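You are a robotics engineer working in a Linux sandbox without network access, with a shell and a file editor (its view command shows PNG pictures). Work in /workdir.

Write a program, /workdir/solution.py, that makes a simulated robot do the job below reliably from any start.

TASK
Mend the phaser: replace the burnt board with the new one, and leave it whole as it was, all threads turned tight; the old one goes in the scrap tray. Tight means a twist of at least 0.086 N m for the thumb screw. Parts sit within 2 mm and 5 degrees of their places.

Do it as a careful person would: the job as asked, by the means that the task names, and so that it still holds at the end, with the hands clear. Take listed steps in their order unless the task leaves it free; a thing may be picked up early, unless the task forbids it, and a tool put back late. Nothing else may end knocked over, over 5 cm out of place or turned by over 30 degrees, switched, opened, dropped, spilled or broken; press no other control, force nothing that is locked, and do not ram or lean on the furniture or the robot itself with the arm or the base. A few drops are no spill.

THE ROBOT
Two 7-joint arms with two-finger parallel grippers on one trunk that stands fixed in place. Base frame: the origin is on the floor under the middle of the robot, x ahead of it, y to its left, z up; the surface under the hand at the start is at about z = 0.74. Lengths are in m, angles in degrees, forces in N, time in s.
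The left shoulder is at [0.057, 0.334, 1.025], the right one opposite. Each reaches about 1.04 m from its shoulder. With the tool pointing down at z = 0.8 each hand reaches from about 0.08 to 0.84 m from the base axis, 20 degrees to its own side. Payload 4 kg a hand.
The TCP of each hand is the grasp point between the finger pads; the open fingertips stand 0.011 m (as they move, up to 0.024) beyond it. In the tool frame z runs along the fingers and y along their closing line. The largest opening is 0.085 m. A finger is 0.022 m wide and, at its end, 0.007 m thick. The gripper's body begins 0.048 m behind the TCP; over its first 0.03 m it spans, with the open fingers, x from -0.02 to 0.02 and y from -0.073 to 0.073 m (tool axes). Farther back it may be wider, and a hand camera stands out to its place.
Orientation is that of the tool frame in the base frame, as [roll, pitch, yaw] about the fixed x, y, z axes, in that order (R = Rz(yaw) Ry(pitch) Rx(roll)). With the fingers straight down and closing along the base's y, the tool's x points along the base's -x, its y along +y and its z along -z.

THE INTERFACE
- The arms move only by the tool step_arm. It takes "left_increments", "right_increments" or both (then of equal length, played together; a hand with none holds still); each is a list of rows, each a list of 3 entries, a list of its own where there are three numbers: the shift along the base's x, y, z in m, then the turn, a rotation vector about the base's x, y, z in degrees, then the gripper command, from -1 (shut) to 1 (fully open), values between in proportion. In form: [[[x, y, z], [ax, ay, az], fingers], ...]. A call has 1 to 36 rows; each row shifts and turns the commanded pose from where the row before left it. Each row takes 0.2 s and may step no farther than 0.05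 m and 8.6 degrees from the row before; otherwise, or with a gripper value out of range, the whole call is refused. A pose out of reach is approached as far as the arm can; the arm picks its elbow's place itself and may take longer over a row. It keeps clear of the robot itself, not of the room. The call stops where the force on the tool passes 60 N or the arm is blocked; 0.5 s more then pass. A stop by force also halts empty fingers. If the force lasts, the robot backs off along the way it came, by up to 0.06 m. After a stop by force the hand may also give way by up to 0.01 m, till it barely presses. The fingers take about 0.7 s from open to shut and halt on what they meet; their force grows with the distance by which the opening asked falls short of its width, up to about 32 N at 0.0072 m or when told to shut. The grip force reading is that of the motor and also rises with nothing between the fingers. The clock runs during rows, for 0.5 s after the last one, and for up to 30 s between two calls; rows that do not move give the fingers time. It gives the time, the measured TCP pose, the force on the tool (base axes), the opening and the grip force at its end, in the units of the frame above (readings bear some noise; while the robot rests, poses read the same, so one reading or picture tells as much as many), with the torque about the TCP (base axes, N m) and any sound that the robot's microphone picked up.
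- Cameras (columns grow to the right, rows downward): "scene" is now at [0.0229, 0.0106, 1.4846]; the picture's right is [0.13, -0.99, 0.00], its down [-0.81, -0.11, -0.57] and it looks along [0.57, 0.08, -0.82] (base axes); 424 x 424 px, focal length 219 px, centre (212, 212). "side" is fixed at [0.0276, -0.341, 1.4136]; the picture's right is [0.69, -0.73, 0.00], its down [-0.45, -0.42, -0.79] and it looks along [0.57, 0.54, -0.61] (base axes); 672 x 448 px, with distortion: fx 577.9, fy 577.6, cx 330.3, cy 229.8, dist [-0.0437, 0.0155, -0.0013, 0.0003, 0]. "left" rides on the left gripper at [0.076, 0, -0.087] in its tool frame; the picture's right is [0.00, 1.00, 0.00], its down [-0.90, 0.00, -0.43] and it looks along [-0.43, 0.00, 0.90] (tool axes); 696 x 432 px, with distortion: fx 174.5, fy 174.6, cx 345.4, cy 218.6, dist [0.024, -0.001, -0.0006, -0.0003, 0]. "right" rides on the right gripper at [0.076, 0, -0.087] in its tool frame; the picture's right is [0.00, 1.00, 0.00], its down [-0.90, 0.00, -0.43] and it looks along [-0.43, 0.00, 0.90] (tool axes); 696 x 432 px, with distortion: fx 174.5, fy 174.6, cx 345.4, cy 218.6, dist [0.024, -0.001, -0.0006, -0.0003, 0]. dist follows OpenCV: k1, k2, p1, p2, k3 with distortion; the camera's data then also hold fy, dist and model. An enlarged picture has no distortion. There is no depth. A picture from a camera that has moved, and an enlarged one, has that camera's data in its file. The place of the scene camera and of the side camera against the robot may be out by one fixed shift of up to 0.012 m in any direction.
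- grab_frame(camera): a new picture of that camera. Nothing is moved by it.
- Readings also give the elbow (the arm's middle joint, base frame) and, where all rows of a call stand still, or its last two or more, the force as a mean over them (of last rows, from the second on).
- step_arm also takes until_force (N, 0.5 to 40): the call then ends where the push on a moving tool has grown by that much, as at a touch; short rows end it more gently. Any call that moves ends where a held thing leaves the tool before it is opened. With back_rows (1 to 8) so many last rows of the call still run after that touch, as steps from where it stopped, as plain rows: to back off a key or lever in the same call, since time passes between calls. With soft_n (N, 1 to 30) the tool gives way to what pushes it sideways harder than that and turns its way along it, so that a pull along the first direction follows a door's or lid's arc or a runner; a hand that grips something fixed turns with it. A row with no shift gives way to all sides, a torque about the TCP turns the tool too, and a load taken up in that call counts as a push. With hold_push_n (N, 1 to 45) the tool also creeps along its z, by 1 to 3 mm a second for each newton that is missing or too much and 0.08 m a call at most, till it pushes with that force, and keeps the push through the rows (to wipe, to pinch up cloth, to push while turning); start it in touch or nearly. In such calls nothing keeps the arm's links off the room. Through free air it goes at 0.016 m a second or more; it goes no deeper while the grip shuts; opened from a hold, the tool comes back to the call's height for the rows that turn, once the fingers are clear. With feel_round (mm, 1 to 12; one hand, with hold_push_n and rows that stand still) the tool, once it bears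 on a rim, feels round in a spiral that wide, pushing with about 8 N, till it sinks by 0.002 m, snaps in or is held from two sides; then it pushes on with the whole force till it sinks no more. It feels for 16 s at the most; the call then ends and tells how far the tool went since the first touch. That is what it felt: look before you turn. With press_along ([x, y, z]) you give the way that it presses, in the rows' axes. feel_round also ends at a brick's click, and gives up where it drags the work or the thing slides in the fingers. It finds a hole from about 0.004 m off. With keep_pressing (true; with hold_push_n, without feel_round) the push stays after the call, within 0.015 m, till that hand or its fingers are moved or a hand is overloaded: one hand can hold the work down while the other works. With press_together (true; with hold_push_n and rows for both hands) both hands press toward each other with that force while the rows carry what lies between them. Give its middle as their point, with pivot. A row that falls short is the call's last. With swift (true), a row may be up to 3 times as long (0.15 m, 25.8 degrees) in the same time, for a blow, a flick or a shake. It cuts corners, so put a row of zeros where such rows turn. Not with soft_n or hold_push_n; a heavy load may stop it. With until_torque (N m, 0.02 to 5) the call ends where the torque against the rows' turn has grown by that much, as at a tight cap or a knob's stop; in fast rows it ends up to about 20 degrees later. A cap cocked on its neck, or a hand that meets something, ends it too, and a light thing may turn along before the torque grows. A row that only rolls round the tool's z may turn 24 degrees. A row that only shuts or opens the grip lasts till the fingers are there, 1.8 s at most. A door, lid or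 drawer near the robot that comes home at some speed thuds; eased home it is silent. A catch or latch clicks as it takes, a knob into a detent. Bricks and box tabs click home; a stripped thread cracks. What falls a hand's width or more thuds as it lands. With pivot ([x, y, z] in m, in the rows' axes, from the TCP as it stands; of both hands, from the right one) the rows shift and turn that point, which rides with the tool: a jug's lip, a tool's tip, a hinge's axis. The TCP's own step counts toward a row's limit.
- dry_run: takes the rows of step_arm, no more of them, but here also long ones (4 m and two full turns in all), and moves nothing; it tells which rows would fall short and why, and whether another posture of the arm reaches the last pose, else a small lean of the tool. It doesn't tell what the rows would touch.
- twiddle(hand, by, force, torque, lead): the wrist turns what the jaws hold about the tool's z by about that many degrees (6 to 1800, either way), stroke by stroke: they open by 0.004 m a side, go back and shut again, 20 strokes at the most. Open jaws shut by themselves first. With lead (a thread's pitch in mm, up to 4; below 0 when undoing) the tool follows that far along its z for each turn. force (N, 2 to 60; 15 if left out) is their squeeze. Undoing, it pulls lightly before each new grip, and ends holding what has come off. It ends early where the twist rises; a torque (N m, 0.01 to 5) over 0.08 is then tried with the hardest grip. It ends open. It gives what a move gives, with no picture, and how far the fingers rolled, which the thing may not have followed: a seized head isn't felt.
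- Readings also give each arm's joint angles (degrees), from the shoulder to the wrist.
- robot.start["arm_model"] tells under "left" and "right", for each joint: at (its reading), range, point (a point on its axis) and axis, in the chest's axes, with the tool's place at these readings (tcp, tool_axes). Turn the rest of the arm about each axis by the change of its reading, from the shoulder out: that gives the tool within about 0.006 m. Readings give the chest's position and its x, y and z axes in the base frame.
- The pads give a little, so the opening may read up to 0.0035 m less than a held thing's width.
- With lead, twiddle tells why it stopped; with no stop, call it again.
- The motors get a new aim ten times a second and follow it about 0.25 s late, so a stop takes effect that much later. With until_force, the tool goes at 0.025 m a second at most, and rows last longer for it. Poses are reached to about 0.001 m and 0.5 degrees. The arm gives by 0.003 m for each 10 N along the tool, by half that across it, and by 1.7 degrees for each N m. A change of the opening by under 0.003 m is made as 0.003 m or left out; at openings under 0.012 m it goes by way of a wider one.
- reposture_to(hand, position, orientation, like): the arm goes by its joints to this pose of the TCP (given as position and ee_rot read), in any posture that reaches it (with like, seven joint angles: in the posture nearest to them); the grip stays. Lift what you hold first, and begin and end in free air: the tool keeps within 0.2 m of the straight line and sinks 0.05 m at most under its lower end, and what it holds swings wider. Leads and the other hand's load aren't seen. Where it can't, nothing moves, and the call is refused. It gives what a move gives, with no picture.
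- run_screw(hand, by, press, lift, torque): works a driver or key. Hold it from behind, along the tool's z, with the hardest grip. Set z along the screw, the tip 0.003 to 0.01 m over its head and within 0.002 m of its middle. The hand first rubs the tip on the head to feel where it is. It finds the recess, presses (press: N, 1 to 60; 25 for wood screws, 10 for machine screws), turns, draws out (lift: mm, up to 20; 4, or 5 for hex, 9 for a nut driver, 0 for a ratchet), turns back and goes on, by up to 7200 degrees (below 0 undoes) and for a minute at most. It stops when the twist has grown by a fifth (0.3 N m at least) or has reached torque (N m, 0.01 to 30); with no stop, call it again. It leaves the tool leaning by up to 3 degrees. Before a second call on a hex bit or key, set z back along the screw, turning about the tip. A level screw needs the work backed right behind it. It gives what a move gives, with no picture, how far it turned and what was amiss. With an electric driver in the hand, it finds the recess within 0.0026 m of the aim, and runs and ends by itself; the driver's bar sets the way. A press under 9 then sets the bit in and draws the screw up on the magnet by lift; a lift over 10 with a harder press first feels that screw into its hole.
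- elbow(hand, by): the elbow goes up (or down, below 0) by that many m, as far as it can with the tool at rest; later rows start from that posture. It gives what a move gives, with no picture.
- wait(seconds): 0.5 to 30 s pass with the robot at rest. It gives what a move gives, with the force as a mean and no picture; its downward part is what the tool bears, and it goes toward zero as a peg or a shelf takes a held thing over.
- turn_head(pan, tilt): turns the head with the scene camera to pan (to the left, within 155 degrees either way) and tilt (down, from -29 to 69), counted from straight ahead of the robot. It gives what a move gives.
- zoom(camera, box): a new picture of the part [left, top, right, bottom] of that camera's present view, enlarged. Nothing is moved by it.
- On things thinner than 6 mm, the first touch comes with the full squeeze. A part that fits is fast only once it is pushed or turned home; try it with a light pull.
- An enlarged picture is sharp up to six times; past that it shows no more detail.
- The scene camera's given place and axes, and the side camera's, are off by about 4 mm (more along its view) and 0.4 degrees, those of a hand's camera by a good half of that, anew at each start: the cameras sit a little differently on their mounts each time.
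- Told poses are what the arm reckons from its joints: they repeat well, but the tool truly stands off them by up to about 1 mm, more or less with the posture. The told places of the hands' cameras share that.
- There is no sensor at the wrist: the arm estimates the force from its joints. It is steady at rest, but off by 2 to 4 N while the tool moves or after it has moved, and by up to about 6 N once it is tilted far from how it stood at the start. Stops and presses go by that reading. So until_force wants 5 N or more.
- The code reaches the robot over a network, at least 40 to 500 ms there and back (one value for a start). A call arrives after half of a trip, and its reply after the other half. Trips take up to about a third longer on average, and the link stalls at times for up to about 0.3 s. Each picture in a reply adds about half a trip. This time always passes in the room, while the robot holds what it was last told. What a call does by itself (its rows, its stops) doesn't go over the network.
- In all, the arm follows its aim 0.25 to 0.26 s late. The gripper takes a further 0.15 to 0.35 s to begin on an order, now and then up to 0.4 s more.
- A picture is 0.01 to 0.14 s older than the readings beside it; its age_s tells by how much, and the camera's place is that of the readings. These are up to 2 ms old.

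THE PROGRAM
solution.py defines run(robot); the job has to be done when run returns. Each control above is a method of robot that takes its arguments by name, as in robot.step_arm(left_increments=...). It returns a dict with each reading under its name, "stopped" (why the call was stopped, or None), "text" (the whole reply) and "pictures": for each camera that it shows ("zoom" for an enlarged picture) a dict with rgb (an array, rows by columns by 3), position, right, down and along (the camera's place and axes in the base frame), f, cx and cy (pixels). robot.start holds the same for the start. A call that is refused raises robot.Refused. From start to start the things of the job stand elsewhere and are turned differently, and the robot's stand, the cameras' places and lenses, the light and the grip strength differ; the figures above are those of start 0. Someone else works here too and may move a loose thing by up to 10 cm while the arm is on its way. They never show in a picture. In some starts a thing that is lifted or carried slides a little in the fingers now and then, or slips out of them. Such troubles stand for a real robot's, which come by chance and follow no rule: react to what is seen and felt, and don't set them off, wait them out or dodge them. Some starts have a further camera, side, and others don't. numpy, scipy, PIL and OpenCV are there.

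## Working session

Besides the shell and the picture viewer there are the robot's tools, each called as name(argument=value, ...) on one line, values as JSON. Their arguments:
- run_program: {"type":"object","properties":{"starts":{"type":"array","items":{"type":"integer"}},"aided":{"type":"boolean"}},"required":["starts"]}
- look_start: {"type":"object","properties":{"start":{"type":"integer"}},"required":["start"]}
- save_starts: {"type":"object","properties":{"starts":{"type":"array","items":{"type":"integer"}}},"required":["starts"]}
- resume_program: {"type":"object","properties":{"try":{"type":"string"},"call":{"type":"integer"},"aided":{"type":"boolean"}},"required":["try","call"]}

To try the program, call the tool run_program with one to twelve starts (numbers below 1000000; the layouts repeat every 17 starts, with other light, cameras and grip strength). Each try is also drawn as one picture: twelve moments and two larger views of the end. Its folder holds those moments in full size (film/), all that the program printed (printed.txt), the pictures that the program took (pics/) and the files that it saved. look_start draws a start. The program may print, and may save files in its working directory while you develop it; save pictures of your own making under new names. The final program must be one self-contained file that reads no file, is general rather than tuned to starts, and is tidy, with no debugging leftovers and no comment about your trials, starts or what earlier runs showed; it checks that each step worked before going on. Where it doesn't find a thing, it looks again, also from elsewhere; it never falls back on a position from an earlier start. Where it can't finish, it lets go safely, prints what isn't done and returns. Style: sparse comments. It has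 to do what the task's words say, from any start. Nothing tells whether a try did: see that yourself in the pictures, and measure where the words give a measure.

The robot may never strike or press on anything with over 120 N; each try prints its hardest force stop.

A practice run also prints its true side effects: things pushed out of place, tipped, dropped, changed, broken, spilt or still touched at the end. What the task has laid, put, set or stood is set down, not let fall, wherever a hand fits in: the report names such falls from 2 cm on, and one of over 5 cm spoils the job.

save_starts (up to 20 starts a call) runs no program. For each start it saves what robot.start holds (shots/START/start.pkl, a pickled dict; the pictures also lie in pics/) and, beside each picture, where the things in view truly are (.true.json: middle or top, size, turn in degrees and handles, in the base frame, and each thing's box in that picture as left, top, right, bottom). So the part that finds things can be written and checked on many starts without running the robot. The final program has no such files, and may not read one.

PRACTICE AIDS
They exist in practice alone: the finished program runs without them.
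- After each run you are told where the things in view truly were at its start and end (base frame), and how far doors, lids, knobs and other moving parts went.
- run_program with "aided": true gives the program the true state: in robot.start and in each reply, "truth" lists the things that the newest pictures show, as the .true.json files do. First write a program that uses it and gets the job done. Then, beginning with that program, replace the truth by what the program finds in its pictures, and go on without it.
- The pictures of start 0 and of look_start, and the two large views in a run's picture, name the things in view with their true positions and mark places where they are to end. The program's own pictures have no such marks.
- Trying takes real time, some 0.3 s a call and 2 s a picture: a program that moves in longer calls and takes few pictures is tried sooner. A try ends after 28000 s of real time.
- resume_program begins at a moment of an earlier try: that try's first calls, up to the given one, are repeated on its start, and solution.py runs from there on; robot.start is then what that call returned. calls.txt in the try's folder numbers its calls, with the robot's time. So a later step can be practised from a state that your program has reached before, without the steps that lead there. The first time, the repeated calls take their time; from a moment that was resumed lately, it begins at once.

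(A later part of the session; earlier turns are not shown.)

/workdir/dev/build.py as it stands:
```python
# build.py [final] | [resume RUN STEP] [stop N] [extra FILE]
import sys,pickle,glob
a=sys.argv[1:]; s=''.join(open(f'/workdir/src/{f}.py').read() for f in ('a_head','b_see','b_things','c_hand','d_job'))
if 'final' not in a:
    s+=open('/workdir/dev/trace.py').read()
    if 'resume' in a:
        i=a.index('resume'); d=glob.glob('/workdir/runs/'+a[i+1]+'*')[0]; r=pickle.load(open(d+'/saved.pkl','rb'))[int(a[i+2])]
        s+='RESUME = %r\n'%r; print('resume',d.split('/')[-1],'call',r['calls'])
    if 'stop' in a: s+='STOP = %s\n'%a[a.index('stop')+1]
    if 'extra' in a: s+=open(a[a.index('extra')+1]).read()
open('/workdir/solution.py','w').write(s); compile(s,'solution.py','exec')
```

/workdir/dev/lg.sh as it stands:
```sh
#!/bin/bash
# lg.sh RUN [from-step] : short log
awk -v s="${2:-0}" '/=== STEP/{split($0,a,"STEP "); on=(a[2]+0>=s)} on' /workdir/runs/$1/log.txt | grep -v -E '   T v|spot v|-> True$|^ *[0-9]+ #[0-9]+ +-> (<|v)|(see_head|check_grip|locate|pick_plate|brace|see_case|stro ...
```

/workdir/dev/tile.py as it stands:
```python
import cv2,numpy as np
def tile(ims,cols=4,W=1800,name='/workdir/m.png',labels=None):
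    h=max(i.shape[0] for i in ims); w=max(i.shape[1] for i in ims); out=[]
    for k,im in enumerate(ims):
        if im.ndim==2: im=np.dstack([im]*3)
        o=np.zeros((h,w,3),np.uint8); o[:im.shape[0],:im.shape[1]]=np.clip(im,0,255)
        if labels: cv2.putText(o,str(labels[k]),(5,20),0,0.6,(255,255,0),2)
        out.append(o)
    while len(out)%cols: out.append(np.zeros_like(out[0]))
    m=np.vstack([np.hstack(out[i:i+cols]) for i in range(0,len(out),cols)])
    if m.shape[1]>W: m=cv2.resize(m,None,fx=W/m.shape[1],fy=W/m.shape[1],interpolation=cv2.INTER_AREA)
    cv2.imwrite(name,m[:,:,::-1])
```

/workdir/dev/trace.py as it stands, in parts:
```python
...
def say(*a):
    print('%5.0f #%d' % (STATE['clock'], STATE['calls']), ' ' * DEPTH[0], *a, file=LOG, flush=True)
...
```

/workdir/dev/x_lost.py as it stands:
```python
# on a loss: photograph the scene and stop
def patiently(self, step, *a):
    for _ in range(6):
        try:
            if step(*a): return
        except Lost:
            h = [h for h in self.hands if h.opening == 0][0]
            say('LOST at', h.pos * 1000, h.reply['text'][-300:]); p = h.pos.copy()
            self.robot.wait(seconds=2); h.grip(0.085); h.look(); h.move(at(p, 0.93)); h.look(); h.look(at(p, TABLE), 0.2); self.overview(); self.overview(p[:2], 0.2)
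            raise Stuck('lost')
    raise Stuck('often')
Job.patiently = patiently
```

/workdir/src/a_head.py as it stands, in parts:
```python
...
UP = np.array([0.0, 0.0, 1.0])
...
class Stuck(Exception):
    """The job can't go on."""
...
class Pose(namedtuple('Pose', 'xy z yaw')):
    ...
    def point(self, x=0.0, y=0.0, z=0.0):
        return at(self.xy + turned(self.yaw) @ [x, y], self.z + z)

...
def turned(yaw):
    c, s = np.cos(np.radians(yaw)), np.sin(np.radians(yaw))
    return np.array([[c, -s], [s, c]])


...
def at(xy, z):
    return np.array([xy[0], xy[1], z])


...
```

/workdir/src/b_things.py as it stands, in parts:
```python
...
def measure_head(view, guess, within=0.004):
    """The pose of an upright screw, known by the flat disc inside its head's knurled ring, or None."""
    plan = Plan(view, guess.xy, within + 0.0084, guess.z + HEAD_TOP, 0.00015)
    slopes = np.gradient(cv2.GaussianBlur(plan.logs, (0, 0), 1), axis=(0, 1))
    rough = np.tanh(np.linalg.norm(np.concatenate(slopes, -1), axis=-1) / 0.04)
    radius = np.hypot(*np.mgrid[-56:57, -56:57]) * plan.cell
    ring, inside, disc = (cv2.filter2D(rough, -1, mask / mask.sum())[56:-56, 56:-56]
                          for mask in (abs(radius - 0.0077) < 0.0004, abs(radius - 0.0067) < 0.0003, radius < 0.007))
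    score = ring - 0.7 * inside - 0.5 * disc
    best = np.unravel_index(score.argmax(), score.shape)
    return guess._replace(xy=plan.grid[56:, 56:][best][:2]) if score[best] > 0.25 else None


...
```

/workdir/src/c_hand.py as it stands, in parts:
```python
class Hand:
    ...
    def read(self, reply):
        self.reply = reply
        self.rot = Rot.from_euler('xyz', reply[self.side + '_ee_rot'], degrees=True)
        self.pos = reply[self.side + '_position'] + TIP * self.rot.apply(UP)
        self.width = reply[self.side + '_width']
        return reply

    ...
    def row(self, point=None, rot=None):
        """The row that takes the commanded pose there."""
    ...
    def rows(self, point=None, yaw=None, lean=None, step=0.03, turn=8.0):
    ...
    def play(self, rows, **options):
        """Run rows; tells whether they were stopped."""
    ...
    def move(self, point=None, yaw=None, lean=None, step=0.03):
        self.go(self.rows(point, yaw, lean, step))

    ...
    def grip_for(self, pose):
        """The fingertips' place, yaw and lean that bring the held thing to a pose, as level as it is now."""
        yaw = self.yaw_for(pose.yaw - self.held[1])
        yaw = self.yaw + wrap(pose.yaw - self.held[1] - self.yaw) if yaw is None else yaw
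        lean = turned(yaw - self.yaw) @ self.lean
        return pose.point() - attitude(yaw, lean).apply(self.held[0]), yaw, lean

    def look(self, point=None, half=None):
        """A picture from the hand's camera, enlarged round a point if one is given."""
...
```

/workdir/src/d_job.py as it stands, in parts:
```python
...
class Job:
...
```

```bash
cd /workdir; sed -i 's/> 0.25 else None/> 0.42 else None/' src/b_things.py; grep 'zoom keys' runs/022_start0/log.txt | head -1 | cut -c1-200; for s in 3 4; do dev/lg.sh 022_start$s 5 | grep -v -E 'File|~~|\^\^|Traceback|raise|try:|job\.' ; done; dev/lg.sh 022_start9 0 | head -12;  dev/lg.sh 022_start10 8 | head -28; grep -E 'T v2[2-5]' runs/022_start10/log.txt | cut -c1-80
```

```text
    8 #9    zoom keys ['stopped', 'text', '2.12 times; it has an f, cx and cy of its own', 'truth', 'pictures']
 305 #86 === STEP 5 take the plate off
 305 #86 take_plate_off 
 305 #86 free_spot (R) 0.066
 311 #91 -> [0.4502 -0.0117]
 317 #94 fit v17 168 <601.0 -10.5 811.5 y-0.2> q0.79 from <600.2 -10.6 811.5 y0.0>
 317 #94 pick R <601.0 -10.5 811.5 y-0.2> -0.165 [0.0000 0.0000]
 322 #97 * r uf8 [600.2 -10.1 812.9] [-180.0, 0.1, -179.9] F [0.5, -0.1, 2.9] w 0.06 
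 322 #98 fit v18 168 <600.7 -10.5 811.5 y-0.2> q0.78 from <601.0 -10.5 811.5 y-0.2>
 324 #100 settled [ 0.2 0.2 -0.3] lean [0. 0.] yaw -0.2 J [13, 62, -46, 58, 41, 74, 128]
 326 #101 set_down R <450.2 -11.7 746.2 y-0.0>
 329 #102 * r {} [450.5 -11.6 820. ] [-179.9, 0.3, -179.9] F [0.3, 0.1, 1.4] w 0.0329 stopped in row 12 (right hand): the held thing left the tool; the commanded pose is now the measured one
 329 #102 LOST in set_down
 329 #102 LOST in take_plate_off
 329 #102 LOST at [450.6 -11.6 820. ] ht joints allow a turn about the tool's z of: [360.0, -80.0]
chest position: [-0.0001, -0.0001, 1.0246]
chest axes: [[1.0, 0.0, 0.0], [0.0, 1.0, 0.0], [0.0, 0.0, 1.0]]
head pan, tilt: [0.0, 50.0]
stopped in row 12 (right hand): the held thing left the tool; the commanded pose is now the measured one
 if step(*a): return
 self.seen[PLATE.name] = self.set_down(hand, BY_PAD, place)
 self.carry(hand, grasp, pose, 0.012)
 self.travel(hand, goal + above * UP, yaw, lean, grasp.grip + grasp.hang, grasp.radius)
 hand.go(rows)
 if self.play(rows + [self.row()]):
<run_path>.Lost

During handling of the above exception, another exception occurred:

<run_path>.Stuck: lost

 331 #92 === STEP 5 take the plate off
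 331 #92 take_plate_off 
 331 #92 free_spot (R) 0.066
 337 #97 -> [0.5389 -0.0628]
 343 #100 fit v17 168 <700.7 -61.2 811.5 y0.1> q0.74 from <700.0 -61.4 811.5 y0.0>
 343 #100 pick R <700.7 -61.2 811.5 y0.1> 0.141 [0.0000 0.0000]
 348 #103 * r uf8 [700.2 -60.7 813.7] [179.8, 0.0, -179.7] F [-0.5, -0.9, 1.1] w 0.0605 
 348 #104 fit v18 168 <700.5 -61.0 811.5 y0.2> q0.66 from <700.7 -61.2 811.5 y0.1>
 353 #108 settled [-0.4 -0.1 0.2] lean [0. 0.] yaw 0.1 J [13, 71, -44, 32, 41, 85, 145]
 355 #109 set_down R <538.9 -62.8 746.2 y0.3>
 358 #110 * r {} [540.1 -62.4 805.3] [-179.7, 0.2, -179.7] F [0.3, -0.4, -0.2] w 0.0176 stopped in row 13 (right hand): the held thing left the tool; the commanded pose is now the measured one
 358 #110 LOST in set_down
 358 #110 LOST in take_plate_off
 358 #110 LOST at [540.2 -62.5 805.3] ht joints allow a turn about the tool's z of: [360.0, -60.0]
chest position: [-0.0001, 0.0001, 1.0248]
chest axes: [[1.0, 0.0, 0.0], [0.0, 1.0, 0.0], [0.0, 0.0, 1.0]]
head pan, tilt: [-0.1, 49.9]
stopped in row 13 (right hand): the held thing left the tool; the commanded pose is now the measured one
 if step(*a): return
 self.seen[PLATE.name] = self.set_down(hand, BY_PAD, place)
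 self.carry(hand, grasp, pose, 0.012)
 self.travel(hand, goal + above * UP, yaw, lean, grasp.grip + grasp.hang, grasp.radius)
 hand.go(rows)
 if self.play(rows + [self.row()]):
<run_path>.Lost

During handling of the above exception, another exception occurred:

<run_path>.Stuck: lost

 2 #4 === STEP 0 find the parts
 2 #4 look_round 
 2 #4 find pedal <400.0 0.0 811.5 y0.0>
 9 #9 zoom keys ['stopped', 'text', '2.26 times; it has an f, cx and cy of its own', 'truth', 'pictures']
 10 #12 calibrate L
 20 #16 fit v2 118 <701.0 -107.0 810.6 y-0.1> q0.79 from <701.7 -106.9 811.5 y0.0>
 29 #22 fit v4 118 <702.0 -107.3 810.9 y-0.1> q0.80 from <702.3 -107.5 811.5 y0.0>
 38 #28 fit v6 118 <702.8 -108.1 810.9 y-0.1> q0.70 from <702.9 -108.4 811.5 y0.0>
 41 #30 Traceback (most recent call last):
 File "solution.py", line 1093, in run
 try: _run(Spy(robot)); print('ran through at %.0f s' % STATE['clock'])
 ~~~~^^^^^^^^^^^^
 387 #138 === STEP 8 fit the new board
 387 #138 fit_new_board 
 397 #143 fit v22 244 <701.0 -59.7 807.5 y-0.0> q0.67 from <701.3 -61.6 807.5 y-0.0>
 399 #145 fit v23 130 <715.9 141.9 748.5 y-76.2> q0.81 from <715.7 141.7 748.5 y-76.0>
 399 #145 pick L <715.9 141.9 748.5 y-76.2> 103.8 [-7.2837 -1.7884]
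 406 #149 * l uf8 [715.2 144.4 751. ] [-180.0, -7.6, -76.2] F [0.2, -0.7, -0.9] w 0.0283 
 406 #150 fit v24 130 <716.1 142.0 748.5 y-76.3> q0.79 from <715.9 141.9 748.5 y-76.2>
 410 #154 settled [-0.7 -0.7 0. ] lean [-7.3 -1.8] yaw 103.8 J [21, 64, 23, 52, -31, 65, 78]
 416 #158 fit v25 130 <700.8 -46.2 823.0 y-0.2> q0.82 from <700.4 -45.9 823.0 y-0.0>
 416 #158 insert L <701.0 -45.7 788.5 y-0.0> 0.007 24 0.002
 421 #162 settled [ 0.2 0. -0.3] lean [ 0. -7.5] yaw 180.1 J [41, 71, 42, 31, -37, 78, -22]
 423 #163 * l uf24 [697.1 -46.4 797.2] [-180.0, -8.3, 0.0] F [-9.1, 5.2, 17.0] w 0.0179 
 429 #169 settled [ 0.7 -0.3 -0.8] lean [ 0. -7.5] yaw 180.1 J [41, 71, 42, 30, -36, 79, -22]
 432 #170 * l uf24 [698.5 -46. 798.4] [179.9, -8.3, -0.1] F [-9.7, 4.9, 17.4] w 0.0179 
 438 #176 settled [ 0.3 0. -0.8] lean [ 0. -7.5] yaw 180.1 J [41, 71, 41, 31, -36, 78, -22]
 440 #177 * l uf24 [696.8 -45.7 794.8] [179.9, -8.3, 0.1] F [-4.6, 4.3, 14.5] w 0.0179 
 444 #181 settled [0. 0.2 0. ] lean [ 0. -7.5] yaw 180.1 J [41, 70, 41, 31, -35, 78, -22]
 447 #182 * l uf24 [697.1 -45.3 797.5] [179.8, -8.4, -0.1] F [-6.9, 3.3, 15.4] w 0.0179 
 450 #186 settled [ 0. 0.1 -0.4] lean [ 0. -7.5] yaw 180.1 J [41, 71, 40, 30, -35, 78, -22]
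 453 #187 * l uf24 [697.3 -48.4 798.3] [179.9, -8.5, 0.0] F [-6.0, 2.9, 17.3] w 0.0179 
 458 #192 settled [-0.2 0. -0.7] lean [ 0. -7.5] yaw 180.1 J [40, 71, 40, 30, -34, 78, -22]
 460 #193 * l uf24 [700. -46. 798.2] [179.7, -8.5, -0.1] F [-6.7, 2.6, 17.0] w 0.0179 
 466 #199 settled [ 0.5 -0.3 -0.7] lean [ 0. -7.5] yaw 180.1 J [42, 71, 42, 32, -36, 78, -22]
 469 #200 * l uf24 [696.3 -46.1 794.3] [179.9, -8.3, -0.1] F [-3.4, 2.6, 12.9] w 0.0179 
 475 #206 settled [-0.8 -0.5 -0.4] lean [ 0. -7.5] yaw 180.1 J [41, 70, 41, 32, -36, 78, -21]
 477 #207 * l uf24 [696.8 -45.4 796.3] [179.7, -8.3, -0.1] F [-5.7, 2.4, 14.2] w 0.0179 
 483 #213 settled [ 0.4 0.1 -0.1] lean [ 0. -7.5] yaw 180.1 J [41, 71, 41, 30, -35, 78, -22]
 486 #214 * l uf24 [698.3 -48.9 798. ] [179.8, -8.4, 0.0] F [-6.5, 3.4, 17.9] w 0.0179 
  397 #143       T v22 back 558 -42 748 y0 t0; new 716 142 752 y-76 t0; thumb 65
  399 #145       T v23 back 558 -42 748 y0 t0; new 716 142 752 y-76 t0; thumb 65
  406 #150       T v24 back 558 -42 748 y0 t0; new 716 142 752 y-76 t0; thumb 65
  416 #158       T v25 back 558 -42 748 y0 t0; new 701 -46 826 y0 t0; thumb 656 
```

```bash
cd /workdir && for s in 0 1 6 13; do echo "--- $s"; dev/lg.sh 022_start$s 0 | grep -E 'insert|uf24|uf6|False|probe|-> -?[0-9]|rolled' | sed -e "s/{'hand.*}//" -e 's/F \[.*\] w/w/' -e 's/\] \[[-0-9., ]*\]/]/' -e 's/^ [0-9]* #[0-9]* //' -e 's/| stopped:.*//' | tr '\n' ';' | cut -c1-2300; echo; done
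```

```text
--- 0
* r  [551. -10.7 822.3] w 0.0169 fingers rolled: -230.0 | strokes: 2 ;insert R <505.7 -151.4 758.0 y0.0> 0.009 6 0.003;* r uf6 [ 505.7 -152. 759.1] w 0.0169 STOP;* r  [549.3 94.3 822.8] w 0.0169 fingers rolled: -220.0 | strokes: 2 ;insert R <505.4 -107.3 758.0 y0.0> 0.009 6 0.003;* r uf6 [ 506.6 -108.1 759.5] w 0.0169 STOP;* r uf6 [404.1 39. 747.8] w 0.0439 STOP;* l uf6 [551.2 100.8 804.1] w 0.0493 STOP;* r uf6 [ 605.5 -142.1 756.2] w 0.018 STOP;insert L <550.6 53.6 788.5 y0.2> 0.007 24 0.002;* l uf24 [551.3 53.5 798.3] w 0.018 STOP;* l uf24 [552.4 53.5 798.4] w 0.018 STOP;* l uf24 [550.8 54.4 791.8] w 0.018 heard: snap;probe L [0.5506 0.0536 0.8040] 24;* l uf24 [549.9 54.1 803.4] w 0.0 ;-> -0.0005;insert R <550.2 40.4 811.5 y-0.0> 0.0025 6 0.001;* r uf6 [551.9 41. 813.2] w 0.0439 STOP;probe R [0.5502 0.0404 0.8205];* r uf6 [549.7 39.4 820.8] w 0.0 STOP;-> 0.0003;insert R <551.6 93.6 816.0 y0.0> 0.0045 6 0.002;* r uf6 [550.7 93.7 818.3] w 0.0169 STOP;* r  [549.2 93.6 814. ] w 0.0252 fingers rolled: 295.0 | strokes: 4 ;probe R [0.5516 0.0936 0.8250];* r uf6 [552. 93.5 825.2] w 0.0 STOP;-> 0.0001808;insert R <551.1 -11.7 816.0 y0.0> 0.0045 6 0.002;* r uf6 [551.7 -11.2 818.3] w 0.0169 STOP;* r  [549.3 -11.2 812.4] w 0.0252 fingers rolled: 289.0 | strokes: 4 ;probe R [0.5511 -0.0117 0.8250];* r uf6 [551. -12.5 825.1] w 0.0 STOP;-> 7.292e-05;

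--- 1
* r  [ 649.6 -112.3 822.9] w 0.0167 fingers rolled: -210.0 | strokes: 2 ;insert R <604.7 -251.7 758.0 y0.0> 0.009 6 0.003;* r uf6 [ 605. -251.9 759.1] w 0.0167 STOP;* r  [649.6 -7.3 822.6] w 0.0167 fingers rolled: -200.0 | strokes: 2 ;insert R <604.5 -207.7 758.0 y0.0> 0.009 6 0.003;* r uf6 [ 604.2 -208.6 759.2] w 0.0167 STOP;* r uf6 [491.9 -61.8 747.9] w 0.044 STOP;* l uf6 [650.7 0. 803.9] w 0.0493 STOP;* r uf6 [ 694.2 -243.7 755.8] w 0.018 STOP;insert L <649.5 -46.2 788.5 y-0.6> 0.007 24 0.002;* l uf24 [650.5 -46.2 797.4] w 0.018 ;* l uf24 [651. -46.5 798.1] w 0.018 ;* l uf24 [650.1 -46.3 795.2] w 0.018 ;* l uf24 [649.9 -45.3 797.7] w 0.018 ;* l uf24 [650.5 -46.3 797.8] w 0.018 ;* l uf24 [651. -46.2 798.2] w 0.018 ;* l uf24 [649.7 -46. 791.9] w 0.018 heard: snap;probe L [0.6495 -0.0462 0.8040] 24;* l uf24 [649.5 -46.3 803.6] w 0.0 ;-> -0.0002993;insert R <649.4 -59.7 811.5 y-0.0> 0.0025 6 0.001;* r uf6 [650.5 -60.1 814.1] w 0.044 STOP;probe R [0.6494 -0.0597 0.8205];* r uf6 [649.7 -60.5 820.4] w 0.0 STOP;-> -0.0001573;insert R <650.9 -7.2 816.0 y0.0> 0.0045 6 0.002;* r uf6 [650. -7. 817.9] w 0.0167 STOP;* r  [649.9 -7.8 814.9] w 0.0253 fingers rolled: 305.0 | strokes: 4 ;probe R [0.6509 -0.0072 0.8250];* r uf6 [650.9 -7. 824.6] w 0.0 STOP;-> -0.0004603;insert R <650.5 -111.6 816.0 y0.0> 0.0045 6 0.002;* r uf6 [ 650.2 -112.1 817.9] w 0.0167 STOP;* r  [ 649.7 -112.4 814.4] w 0.0253 fingers rolled: 299.0 | strokes: 4 ;probe R [0.6505 -0.1116 0.8250];* r uf6 [ 650.1 -112. 824.5] w 0.0 STOP;-> -0.0005427;

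--- 6
* r  [649.7 -12.9 822.7] w 0.0166 fingers rolled: -200.0 | strokes: 2 ;insert R <604.9 -152.0 758.0 y0.0> 0.009 6 0.003;* r uf6 [ 604.3 -152.2 758.7] w 0.0166 ;* l  [650.4 93.5 824. ] w 0.0166 fingers rolled: -250.0 | strokes: 2 ;insert L <604.5 -107.6 758.0 y0.0> 0.009 6 0.003;* l uf6 [ 606.6 -107.9 760.7] w 0.0166 STOP;* r uf6 [496.1 -26.5 748.4] w 0.044 STOP;-> False;-> False;* l uf6 [650.1 100. 803.3] w 0.0496 STOP;* r uf6 [ 696.4 -143.6 755.9] w 0.0181 STOP;insert R <650.7 54.0 788.5 y-0.0> 0.007 24 0.002;* r uf24 [650.4 54.1 797.7] w 0.0181 ;* r uf24 [650.9 54.3 798.1] w 0.0181 ;* r uf24 [649.8 53.9 796. ] w 0.0181 ;* r uf24 [649.9 54.6 791.9] w 0.0181 ;probe R [0.6507 0.0540 0.8040] 24;* r uf24 [650.1 55.3 803.4] w 0.0 ;-> -0.0004999;-> False;-> False;-> False;insert R <650.6 40.5 811.5 y0.0> 0.0025 6 0.001;* r uf6 [650.4 40.5 814.1] w 0.044 STOP;probe R [0.6506 0.0405 0.8205];* r uf6 [651.2 40.2 820.8] w 0.0 STOP;-> 0.0002617;insert L <650.8 93.7 816.0 y0.0> 0.0045 6 0.002;* l uf6 [649.9 93.1 817.7] w 0.0166 STOP;* l  [650.4 92.8 814.4] w 0.0252 fingers rolled: 290.0 | strokes: 4 ;probe L [0.6508 0.0937 0.8250];* l uf6 [651.1 94.1 824.2] w 0.0 STOP;-> -0.0008573;insert R <651.1 -12.2 816.0 y0.0> 0.0045 6 0.002;* r uf6 [650.4 -12.5 817.9] w 0.0166 STOP;* r  [650.4 -11.9 814.4] w 0.0252 fingers rolled: 279.0 | strokes: 4 ;probe R [0.6511 -0.0122 0.8250];* r uf6 [650.4 -12.3 825. ] w 0.0 STOP;-> 0;

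--- 13
* r  [649.5 37.1 824.5] w 0.0168 fingers rolled: -200.0 | strokes: 2 ;insert R <605.2 -102.4 758.0 y0.0> 0.009 6 0.003;* r uf6 [ 605.3 -101.9 760.2] w 0.0168 STOP;* l  [651.8 142.7 823.2] w 0.0168 fingers rolled: -260.0 | strokes: 2 ;insert L <604.8 -58.1 758.0 y0.0> 0.009 6 0.003;* l uf6 [607.1 -58.1 759.4] w 0.0168 ;* l uf6 [646.4 270.1 748. ] w 0.044 STOP;* l uf6 [650.9 150.5 804. ] w 0.0493 STOP;* r uf6 [703.6 -93.1 755.9] w 0.0179 STOP;insert L <650.1 103.5 788.5 y0.0> 0.007 24 0.002;* l uf24 [650.6 103.8 796.2] w 0.0179 ;* l uf24 [651.1 104.2 796.7] w 0.0179 ;* l uf24 [650.3 104.1 790.5] w 0.0179 heard: snap;probe L [0.6501 0.1035 0.8040] 24;* l uf24 [650.6 103.1 803. ] w 0.0 ;-> -0.0009999;-> False;-> False;-> False;insert L <649.8 90.0 811.5 y0.3> 0.0025 6 0.001;* l uf6 [651.4 90.1 814.4] w 0.044 STOP;* l uf6 [654. 89.7 815.8] w 0.044 STOP;* l uf6 [650.8 90.6 813.4] w 0.044 STOP;probe L [0.6498 0.0900 0.8205];* l uf6 [649.5 89.7 820.7] w 0.0 STOP;-> 0.0001729;insert L <650.6 143.2 816.0 y0.0> 0.0045 6 0.002;* l uf6 [650.3 142.9 818.1] w 0.0168 STOP;* l  [650.2 143.5 813.1] w 0.0253 fingers rolled: 290.0 | strokes: 4 ;probe L [0.6506 0.1432 0.8250];* l uf6 [650.4 143.1 824.6] w 0.0 STOP;-> -0.0004192;insert R <651.5 38.2 816.0 y0.0> 0.0045 6 0.002;* r uf6 [651. 38. 817.7] w 0.0168 STOP;* r  [650.4 37.6 814.5] w 0.0253 fingers rolled: 295.0 | strokes: 4 ;probe R [0.6515 0.0382 0.8250];* r uf6 [651.5 37.4 824. ] w 0.0 ;-> -0.0011;
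```

```bash
cd /workdir && grep -E 'spot v[2-7] ' runs/022_start9/log.txt | cut -c1-140; dev/lg.sh 022_start6 6 | grep -B3 'False' | head -24 | cut -c1-150; dev/lg.sh 022_start13 9 | grep -B3 'False' | head -8 | cut -c1-150; python dev/show.py c3 022_start9 2 3 022_start6 19 20 022_start4 19 21
cat > dev/x_ins.py <<'E'
_ins = Job.insert
def insert(self, hand, pose, depth, push, slack):
    if push < 20: return _ins(self, hand, pose, depth, push, slack)
    goal, yaw, lean = hand.grip_for(pose); E = lambda: np.round((hand.pos - goal) * 1000, 1)
    hand.move(goal + 0.03 * UP, yaw, lean, step=0.01)
    for mode in ('plain', 'uf', 'plain', 'uf'):
        hand.move(goal + 0.024 * UP); out = [E()]
        for k in range(7):
            r = hand.rows(hand.aim - 0.002 * UP)
            hand.play(r, **({'until_force': 8} if mode == 'uf' else {})); out.append(E())
        hand.read(self.robot.wait(seconds=1.5)); out.append(E())
        say('TRACK', mode, *out)
    for dx, dy in [(x, 0) for x in (-1.5, -1, -0.5, 0, 0.5, 1, 1.5)] + [(-0.5, y) for y in (-1.5, -1, -0.5, 0.5, 1, 1.5)]:
        g = goal + [dx / 1000, dy / 1000, 0]
        hand.move(g + 0.018 * UP)
        for z in (0.014, 0.011, 0.008):
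            hand.move(at(hand.aim + (g - hand.pos) * (z < 0.014), goal[2] + z))
        a = E(); hand.play(hand.rows(at(hand.aim, goal[2] + 0.0035), step=0.001) + [hand.row()]); b = E(); F = hand.reply[hand.side + '_wrist_force']
        say('MAP', dx, dy, a, b, F)
        hand.move(at(hand.aim, goal[2] + 0.012))
    for dx, dy in ((1, 0), (-1.2, 0.8), (0, -1)):
        g = goal + [dx / 1000, dy / 1000, 0]
        hand.move(g + 0.012 * UP); hand.move(g + 0.004 * UP, step=0.001); a = E()
        c = hand.aim.copy(); rows = []
        for k in range(24):
            r = 0.002 * min(1, (k + 1) / 10, (23 - k) / 6); rows.append(hand.row(c + at(turned(45 * k) @ [r, 0], 0)))
        hand.play(rows + [hand.row()]); say('WIGGLE', dx, dy, a, E(), hand.reply[hand.side + '_wrist_force'])
        hand.move(at(hand.aim, goal[2] + 0.012))
    hand.look(pose.point(), 0.06)
    raise Stuck('experiment over')
Job.insert = insert
E
cat dev/x_lost.py dev/x_ins.py > dev/x.py; python dev/build.py extra dev/x.py
```

```text
   20 #16    spot v2 pedal <713.7 -110.2 811.5 y0.0> 0.04 -> <701.7 -106.9 811.5 y0.0>
   24 #18    spot v3 pedal <713.7 -110.2 811.5 y0.0> 0.04 -> None
   29 #22    spot v4 pedal <713.7 -110.2 811.5 y0.0> 0.04 -> <702.3 -107.5 811.5 y0.0>
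   33 #24    spot v5 pedal <713.7 -110.2 811.5 y0.0> 0.04 -> None
   38 #28    spot v6 pedal <713.7 -110.2 811.5 y0.0> 0.04 -> <702.9 -108.4 811.5 y0.0>
   41 #30    spot v7 pedal <713.7 -110.2 811.5 y0.0> 0.04 -> None
 365 #125 pick R <651.3 54.2 788.5 y0.1> 0.109 [0.0000 -0.0000]
 370 #128 * r uf8 [651.3 53.7 791.8] [179.8, 0.1, -179.8] F [2.3, -2.3, 0.1] w 0.0281 
 370 #129 fit v24 130 <647.9 54.5 788.5 y1.0> q0.35 from <651.3 54.2 788.5 y0.1>
 372 #130 -> False
 372 #130 -> False
--
 492 #208 pick R <496.2 -26.3 746.2 y0.2> 0.1714 [0.0000 0.0000]
 496 #211 * r uf8 [495.7 -25. 747.7] [-180.0, -0.2, 179.8] F [1.2, -2.5, 0.2] w 0.0603 
 496 #212 fit v34 168 <494.7 -29.6 746.2 y4.9> q0.32 from <496.2 -26.3 746.2 y0.2>
 498 #213 -> False
 498 #213 -> False
 498 #213 -> False
 532 #196 pick L <647.4 270.3 746.2 y0.5> 0.5402 [0.0000 0.0000]
 538 #199 * l uf8 [648. 270.5 747.8] [180.0, 0.0, -179.7] F [0.3, -1.0, 1.3] w 0.0605 
 538 #200 fit v28 168 <651.4 273.8 746.2 y-5.5> q0.00 from <647.4 270.3 746.2 y0.5>
 540 #201 -> False
 540 #201 -> False
 540 #201 -> False
```

View /workdir/m.png

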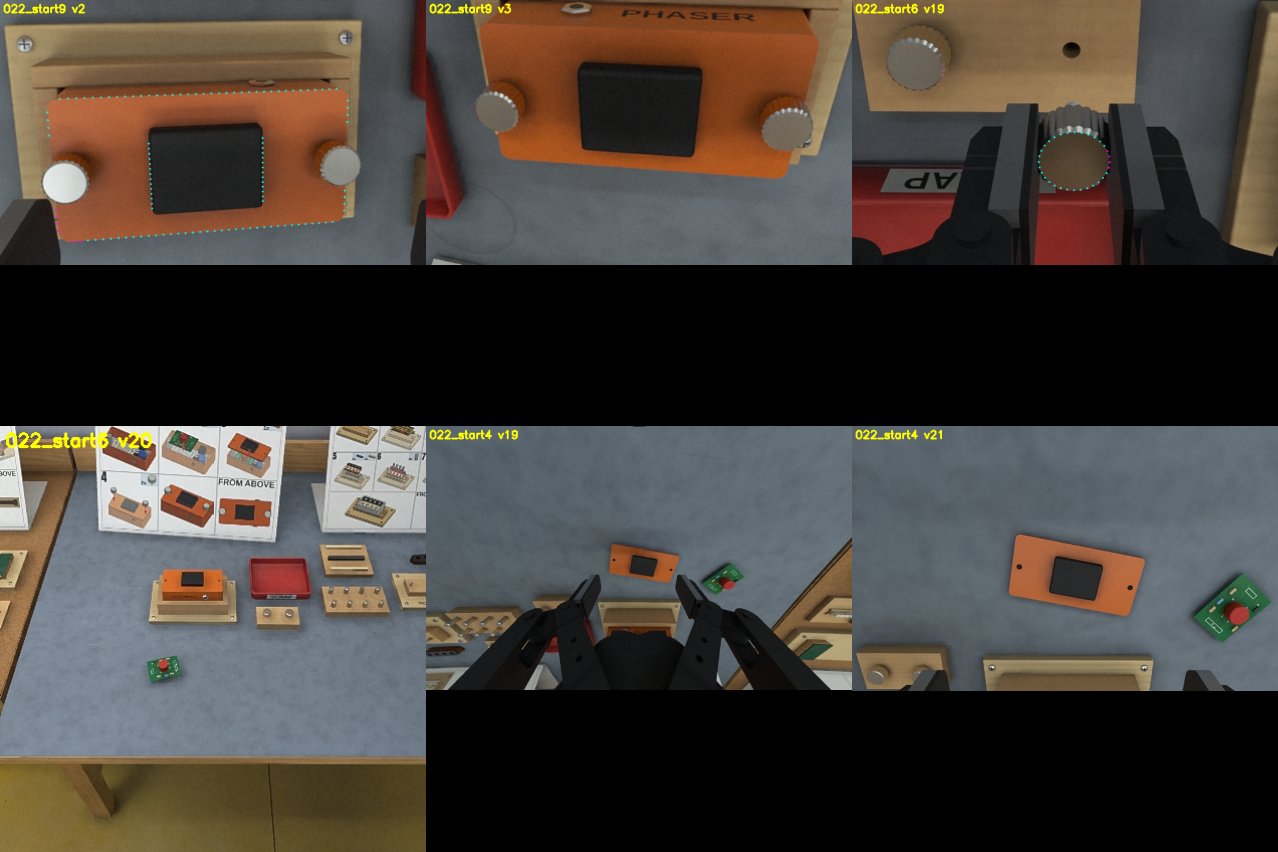

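run_program(starts=[0,6,10], aided=true)

```text
start 0: the program ran to its end; ended at 569 s after 286 calls; force stops 0; side effects: fp board is still touched; picture: runs/023_start0/film.png
truly, at the start (base frame, m): back plate middle [0.55, 0.04, 0.813], turned -90.0 degrees; new board middle [0.582, 0.253, 0.752], turned 123.0 degrees; thumb screw middle [0.55, 0.093, 0.813], turned -90.0 degrees; thumb screw middle [0.55, -0.012, 0.813], turned -90.0 degrees; scrap top [0.612, -0.143, 0.744], turned -90.0 degrees; screw block middle [0.505, -0.13, 0.749], turned -90.0 degrees; pole piece middle [0.532, -0.246, 0.759], turned -90.0 degrees; pole piece middle [0.568, -0.246, 0.759], turned -90.0 degrees; pole piece middle [0.532, -0.278, 0.759], turned -90.0 degrees; scrap tray middle [0.612, -0.143, 0.751], turned -90.0 degrees; pole piece middle [0.568, -0.278, 0.759], turned -90.0 degrees; pole piece middle [0.532, -0.31, 0.759], turned -90.0 degrees; phaser pedal middle [0.55, 0.04, 0.783], turned -90.0 degrees; pole piece middle [0.568, -0.31, 0.759], turned -90.0 degrees; pole block middle [0.55, -0.294, 0.748], turned -90.0 degrees; pole piece middle [0.532, -0.342, 0.759], turned -90.0 degrees
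truly, at the end (base frame, m): back plate middle [0.404, 0.042, 0.748], turned -90.0 degrees; new board middle [0.55, 0.053, 0.803], turned -90.0 degrees; thumb screw middle [0.505, -0.108, 0.759], turned 93.0 degrees; thumb screw middle [0.505, -0.152, 0.759], turned 90.0 degrees; burnt board middle [0.604, -0.142, 0.756], turned -90.0 degrees; scrap top [0.612, -0.143, 0.744], turned -90.0 degrees; phaser pedal middle [0.55, 0.04, 0.783], turned -90.0 degrees; screw block middle [0.505, -0.13, 0.749], turned -90.0 degrees; scrap tray middle [0.612, -0.143, 0.751], turned -90.0 degrees; pole piece middle [0.568, -0.246, 0.759], turned -90.0 degrees; pole piece middle [0.532, -0.246, 0.759], turned -90.0 degrees; leaflet middle [0.88, 0.106, 0.873], turned -100.0 degrees; pole piece middle [0.568, -0.278, 0.759], turned -90.0 degrees; pole piece middle [0.532, -0.278, 0.759], turned -90.0 degrees; pole piece middle [0.532, -0.342, 0.759], turned -90.0 degrees; pole piece middle [0.532, -0.31, 0.759], turned -90.0 degrees
EXC Stuck('experiment over')

start 6: the program ran to its end; ended at 596 s after 291 calls; force stops 0; side effects: fp board is still touched; picture: runs/023_start6/film.png
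truly, at the start (base frame, m): back plate middle [0.65, 0.04, 0.813], turned -90.0 degrees; new board middle [0.488, 0.09, 0.752], turned 104.0 degrees; thumb screw middle [0.65, 0.093, 0.813], turned -90.0 degrees; thumb screw middle [0.65, -0.013, 0.813], turned -90.0 degrees; scrap top [0.712, -0.143, 0.744], turned -90.0 degrees; pole piece middle [0.632, -0.246, 0.759], turned -90.0 degrees; screw block middle [0.605, -0.13, 0.749], turned -90.0 degrees; pole piece middle [0.632, -0.278, 0.759], turned -90.0 degrees; pole piece middle [0.632, -0.31, 0.759], turned -90.0 degrees; pole piece middle [0.668, -0.246, 0.759], turned -90.0 degrees; pole piece middle [0.668, -0.278, 0.759], turned -90.0 degrees; pole piece middle [0.632, -0.342, 0.759], turned -90.0 degrees; pole block middle [0.65, -0.294, 0.748], turned -90.0 degrees; pole piece middle [0.668, -0.31, 0.759], turned -90.0 degrees; pole piece middle [0.668, -0.342, 0.759], turned -90.0 degrees; scrap tray middle [0.712, -0.143, 0.751], turned -90.0 degrees
truly, at the end (base frame, m): back plate middle [0.496, -0.026, 0.748], turned -90.0 degrees; new board middle [0.651, 0.053, 0.804], turned -90.0 degrees; thumb screw middle [0.606, -0.108, 0.759], turned -156.0 degrees; thumb screw middle [0.605, -0.153, 0.759], turned 88.0 degrees; burnt board middle [0.694, -0.143, 0.756], turned -97.0 degrees; scrap top [0.712, -0.143, 0.744], turned -90.0 degrees; phaser pedal middle [0.651, 0.04, 0.783], turned -90.0 degrees; screw block middle [0.605, -0.13, 0.749], turned -90.0 degrees; scrap tray middle [0.712, -0.143, 0.751], turned -90.0 degrees; leaflet middle [0.948, 0.055, 0.873], turned -95.0 degrees; pole piece middle [0.668, -0.246, 0.759], turned -90.0 degrees; pole piece middle [0.632, -0.246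, 0.759], turned -90.0 degrees; pole piece middle [0.668, -0.278, 0.759], turned -90.0 degrees; pole piece middle [0.632, -0.278, 0.759], turned -90.0 degrees; pole block middle [0.65, -0.294, 0.748], turned -90.0 degrees; maple spacer middle [0.736, -0.298, 0.754], turned -90.0 degrees
EXC Stuck('experiment over')

start 10: the program ran to its end; ended at 570 s after 292 calls; force stops 0; side effects: fp board is still touched; picture: runs/023_start10/film.png
truly, at the start (base frame, m): back plate middle [0.7, -0.06, 0.813], turned -90.0 degrees; new board middle [0.716, 0.142, 0.752], turned -166.0 degrees; thumb screw middle [0.7, -0.007, 0.813], turned -90.0 degrees; thumb screw middle [0.7, -0.112, 0.813], turned -90.0 degrees; scrap top [0.762, -0.243, 0.744], turned -90.0 degrees; bone top nut middle [0.665, 0.351, 0.753], turned 0.0 degrees; screw block middle [0.655, -0.23, 0.749], turned -90.0 degrees; bush nut middle [0.645, 0.399, 0.752], turned -39.0 degrees
truly, at the end (base frame, m): back plate middle [0.558, -0.061, 0.748], turned -90.0 degrees; new board middle [0.7, -0.047, 0.804], turned -90.0 degrees; thumb screw middle [0.656, -0.208, 0.759], turned 93.0 degrees; thumb screw middle [0.656, -0.252, 0.759], turned 90.0 degrees; burnt board middle [0.75, -0.242, 0.756], turned -90.0 degrees; scrap top [0.762, -0.243, 0.744], turned -90.0 degrees; phaser pedal middle [0.7, -0.06, 0.783], turned -90.0 degrees; screw block middle [0.656, -0.23, 0.749], turned -90.0 degrees; scrap tray middle [0.762, -0.243, 0.751], turned -90.0 degrees; leaflet middle [0.933, -0.047, 0.873], turned -90.0 degrees; pole piece middle [0.682, -0.346, 0.759], turned -90.0 degrees; pole piece middle [0.718, -0.346, 0.759], turned -90.0 degrees; pole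 piece middle [0.682, -0.378, 0.759], turned -90.0 degrees; pole piece middle [0.718, -0.378, 0.759], turned -90.0 degrees; pole block middle [0.7, -0.394, 0.748], turned -90.0 degrees; maple spacer middle [0.786, -0.398, 0.754], turned -90.0 degrees
EXC Stuck('experiment over')
```

```bash
cd /workdir && for s in 0 6 10; do echo "--- $s"; grep -E 'TRACK|MAP|WIGGLE' runs/023_start$s/log.txt | sed -e 's/^ *[0-9]* #[0-9]* *//' -e 's/  */ /g' -e 's/\[ /[/g' -e 's/ \]/]/g'; done
```

```text
--- 0
TRACK plain [0.3 -0.4 23.7] [-0.1 -0.3 21.6] [0.2 -0.4 19.4] [-0.1 -0.4 17.4] [-0.1 -0.2 15.1] [0.3 -0.4 14.3] [-0.2 -0.1 11.9] [-0.2 0. 9.2] [-0.1 -0.1 9.6]
TRACK uf [0.3 -0.5 23.8] [-0.1 -0.4 21.2] [-0.1 -0.2 19.8] [-0.2 -0.3 17.7] [0. -0.2 15.4] [-0.1 -0.3 13.1] [-0. -0.2 11.3] [-0.3 -0.2 9.7] [-0.3 -0.2 9.9]
TRACK plain [-0.2 0. 23.8] [-0.5 0. 21.2] [-0.4 -0.1 19.4] [-0.4 -0.2 17.3] [-0.1 -0.2 16.1] [0.3 0. 13.3] [0.1 -0.4 11.4] [-0.4 -0.1 9.4] [-0.1 -0.2 9.6]
TRACK uf [0.5 0.3 23.3] [0.5 0.2 21.5] [0.1 0.5 20.] [0.3 -0.1 17.4] [-0.5 0.1 14.9] [-0.1 -0.4 13.9] [-0.2 -0.3 10.9] [0.1 -0.3 10.] [0.1 -0.3 10.1]
MAP -1.5 0 [-1.6 0. 7.9] [-1. 0. 5.7] [0.2, -0.4, 4.6]
MAP -1 0 [-1. -0.1 7.6] [-0.7 -0.2 5.9] [1.6, -0.6, 3.9]
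MAP -0.5 0 [0.1 -0.1 7.4] [0.4 0. 5.8] [1.3, -1.1, 5.4]
MAP 0 0 [-0.6 0.3 7.7] [0.1 0.4 5.8] [-0.4, -0.9, 4.8]
MAP 0.5 0 [0.5 0.3 8.3] [1. 0.4 6.2] [-0.5, 0.0, 5.7]
MAP 1 0 [1.3 -0.3 7.3] [1.5 -0.1 6.3] [-0.7, 0.5, 5.7]
MAP 1.5 0 [0.6 -0.3 7.8] [1.6 -0.2 6.2] [0.1, 0.4, 5.1]
MAP -0.5 -1.5 [-1.2 -1.7 7.3] [-0.4 -0.3 5.8] [-0.1, 0.7, 4.4]
MAP -0.5 -1 [-0.1 -1.2 7.9] [0.4 -0.3 5.4] [1.2, 2.1, 4.8]
MAP -0.5 -0.5 [-0.1 -0.5 7.7] [-0.6 -0.4 5.4] [0.9, 0.7, 4.0]
MAP -0.5 0.5 [-0.4 1.5 7.2] [0. 0.6 5.6] [0.2, 0.3, 2.7]
MAP -0.5 1 [-0.7 0.4 7.6] [-0. 0.5 5.6] [0.9, 0.3, 4.0]
MAP -0.5 1.5 [-0.5 1.2 8.1] [-0.2 1.2 5.6] [1.2, -0.8, 4.4]
WIGGLE 1 0 [1.1 -0.5 5.5] [1.4 -0.1 5.3] [-0.7, -0.8, 3.3]
WIGGLE -1.2 0.8 [-1. 0.4 5.5] [-1.1 0. 5.1] [1.5, -0.1, 2.9]
WIGGLE 0 -1 [0.3 -1.6 6.7] [0.7 -0.3 5.2] [1.1, 0.2, 3.3]
--- 6
TRACK plain [0.5 0.8 23.9] [0.5 0.8 22.5] [0.5 1. 20.2] [0.5 0.7 17.6] [0.7 0.7 16.4] [0.6 0.6 13.6] [0.4 0.7 11.6] [0.5 0.5 9.9] [0.5 0.5 9.6]
TRACK uf [0.3 0.6 23.8] [0.5 0.4 22.2] [0.3 0.5 19.4] [0.4 0.5 18.2] [0.6 0.5 15.5] [0.7 0.4 14.2] [0.3 0.2 11.7] [0.3 0.3 9.5] [0.4 0.4 9.7]
TRACK plain [0.2 0.2 23.9] [0.2 0.1 21.5] [0.3 0.6 20.2] [0.1 0.3 18.] [0.3 0.4 15.8] [0.2 0.3 13.5] [0.2 0.3 11.5] [0.2 0.6 10.3] [0.2 0.6 10.3]
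TRACK uf [0.3 0.9 24.8] [0.3 0.4 21.7] [0.4 0.5 20.3] [0.4 0.5 17.8] [0.6 0.4 15.8] [-0.4 0.5 13.7] [-0.2 0.5 11.4] [-0. 0.5 10.2] [0.1 0.5 10.2]
MAP -1.5 0 [-1.2 -0.6 8.2] [-0.5 -0.3 6.1] [1.5, -1.9, 6.1]
MAP -1 0 [-0.6 -0.6 7.9] [-0.6 0.1 6.3] [2.7, -3.4, 4.4]
MAP -0.5 0 [-0.4 0.1 8.] [-0.1 0.1 6.2] [2.5, -1.8, 5.9]
MAP 0 0 [0.5 -0.1 8.] [0.1 -0.1 6.6] [0.7, -4.1, 4.8]
MAP 0.5 0 [0.3 -0.3 8.3] [0.6 -0.2 6.4] [-0.3, -2.1, 6.9]
MAP 1 0 [2. 0.1 8.] [2.3 0.1 7.1] [-0.2, -1.7, 7.1]
MAP 1.5 0 [1.6 -0.2 8.2] [2. 0.2 7.] [1.2, -3.2, 5.4]
MAP -0.5 -1.5 [0.1 -0.8 8.6] [0.4 -0.6 6.5] [0.6, -1.2, 7.2]
MAP -0.5 -1 [-0.6 -0.6 8.4] [-0.1 -0.5 6.1] [1.8, -1.4, 4.2]
MAP -0.5 -0.5 [-1.3 -0.5 7.9] [-0.5 -0.4 6.1] [0.9, -1.4, 4.8]
MAP -0.5 0.5 [-0.2 0.6 8.1] [-0. 0.9 6.2] [2.5, -1.4, 4.8]
MAP -0.5 1 [-0.1 0.9 7.9] [0.3 0.9 6.4] [-1.1, -2.9, 5.2]
MAP -0.5 1.5 [-0.6 1.1 8.4] [0.1 0.8 6.2] [0.9, -4.4, 3.4]
WIGGLE 1 0 [0.3 1. 6.2] [0.4 1.1 6.1] [-1.5, -2.8, 5.3]
WIGGLE -1.2 0.8 [-0.6 1.1 6.3] [-0.4 1.1 5.8] [1.8, -2.7, 4.6]
WIGGLE 0 -1 [0.7 -0.3 6.1] [0.4 -0.4 5.8] [0.8, -1.7, 4.3]
--- 10
TRACK plain [0.3 0.2 23.9] [0.4 0.1 21.2] [0.5 0.2 19.9] [0.2 0.5 17.3] [0.5 0.3 15.8] [0.4 0.4 14.2] [0.4 0.6 11.7] [0.5 0.6 9.4] [0.5 0.6 9.7]
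TRACK uf [0.5 0.2 23.3] [0.4 0.3 22.] [0.2 0.4 19.2] [0.4 0.4 17.6] [0.4 -0.2 15.6] [0.5 -0.1 13.6] [0.7 -0.2 11.2] [-0.2 0.1 8.6] [0.4 -0.1 9.8]
TRACK plain [-0.2 0.5 23.4] [-0.1 0.6 21.4] [-0.1 0.5 19.2] [-0.1 0.4 17.9] [-0.2 0.4 15.1] [0.3 -0.6 14.2] [0.6 0.1 11.4] [0.4 0.1 9.7] [0.4 0.1 9.7]
TRACK uf [0.5 0.3 23.4] [0.3 0.2 21.4] [0.5 0.1 19.5] [0.3 0.4 17.8] [0.4 0.4 15.] [0.6 0.1 14.2] [0.4 0.4 11.2] [0.8 0.3 9.9] [0.8 0.3 9.6]
MAP -1.5 0 [-1.5 -0.4 7.5] [-1.4 0.4 6.2] [-1.6, 1.8, 2.5]
MAP -1 0 [-0.7 0.4 8.] [-0.4 0.4 6.1] [-0.5, 1.1, 1.4]
MAP -0.5 0 [-0.3 0.4 8.] [0.4 0.3 5.7] [-1.6, -0.1, 4.5]
MAP 0 0 [-0.5 0.8 7.6] [-0.2 0.3 5.9] [-0.8, 1.2, 2.4]
MAP 0.5 0 [0.7 0.4 8.] [0.3 0.5 6.1] [-1.7, 1.0, 3.1]
MAP 1 0 [1.4 0.2 7.9] [1.3 0.4 6.3] [-1.2, 0.5, 2.7]
MAP 1.5 0 [1.8 -0.4 7.9] [1.5 -0.6 6.1] [-1.5, 0.3, 3.0]
MAP -0.5 -1.5 [-0.4 -2.2 7.6] [0. -2.5 6.6] [-1.5, 0.6, 2.2]
MAP -0.5 -1 [-0.1 -0.6 7.3] [0.5 0.6 5.7] [-1.1, 0.4, 2.7]
MAP -0.5 -0.5 [0.5 0.2 7.5] [0.3 0.2 5.7] [0.5, 3.8, 3.1]
MAP -0.5 0.5 [0. 0.5 7.7] [-0.1 0.6 5.4] [-0.9, -1.7, 1.6]
MAP -0.5 1 [-1.2 1. 7.8] [-0.6 0.8 5.6] [0.8, 0.7, 2.0]
MAP -0.5 1.5 [-0.3 0.9 7.6] [0.1 0.8 5.5] [-2.1, -0.8, 0.9]
WIGGLE 1 0 [1.5 0.6 5.8] [1.2 0.7 5.4] [-1.1, -0.9, 2.9]
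WIGGLE -1.2 0.8 [-0.3 0.5 5.6] [-1. 0.9 5.5] [-1.9, 1.1, 1.7]
WIGGLE 0 -1 [1.1 0.2 5.6] [0.3 0.3 5.5] [-0.4, 1.0, 3.1]
```

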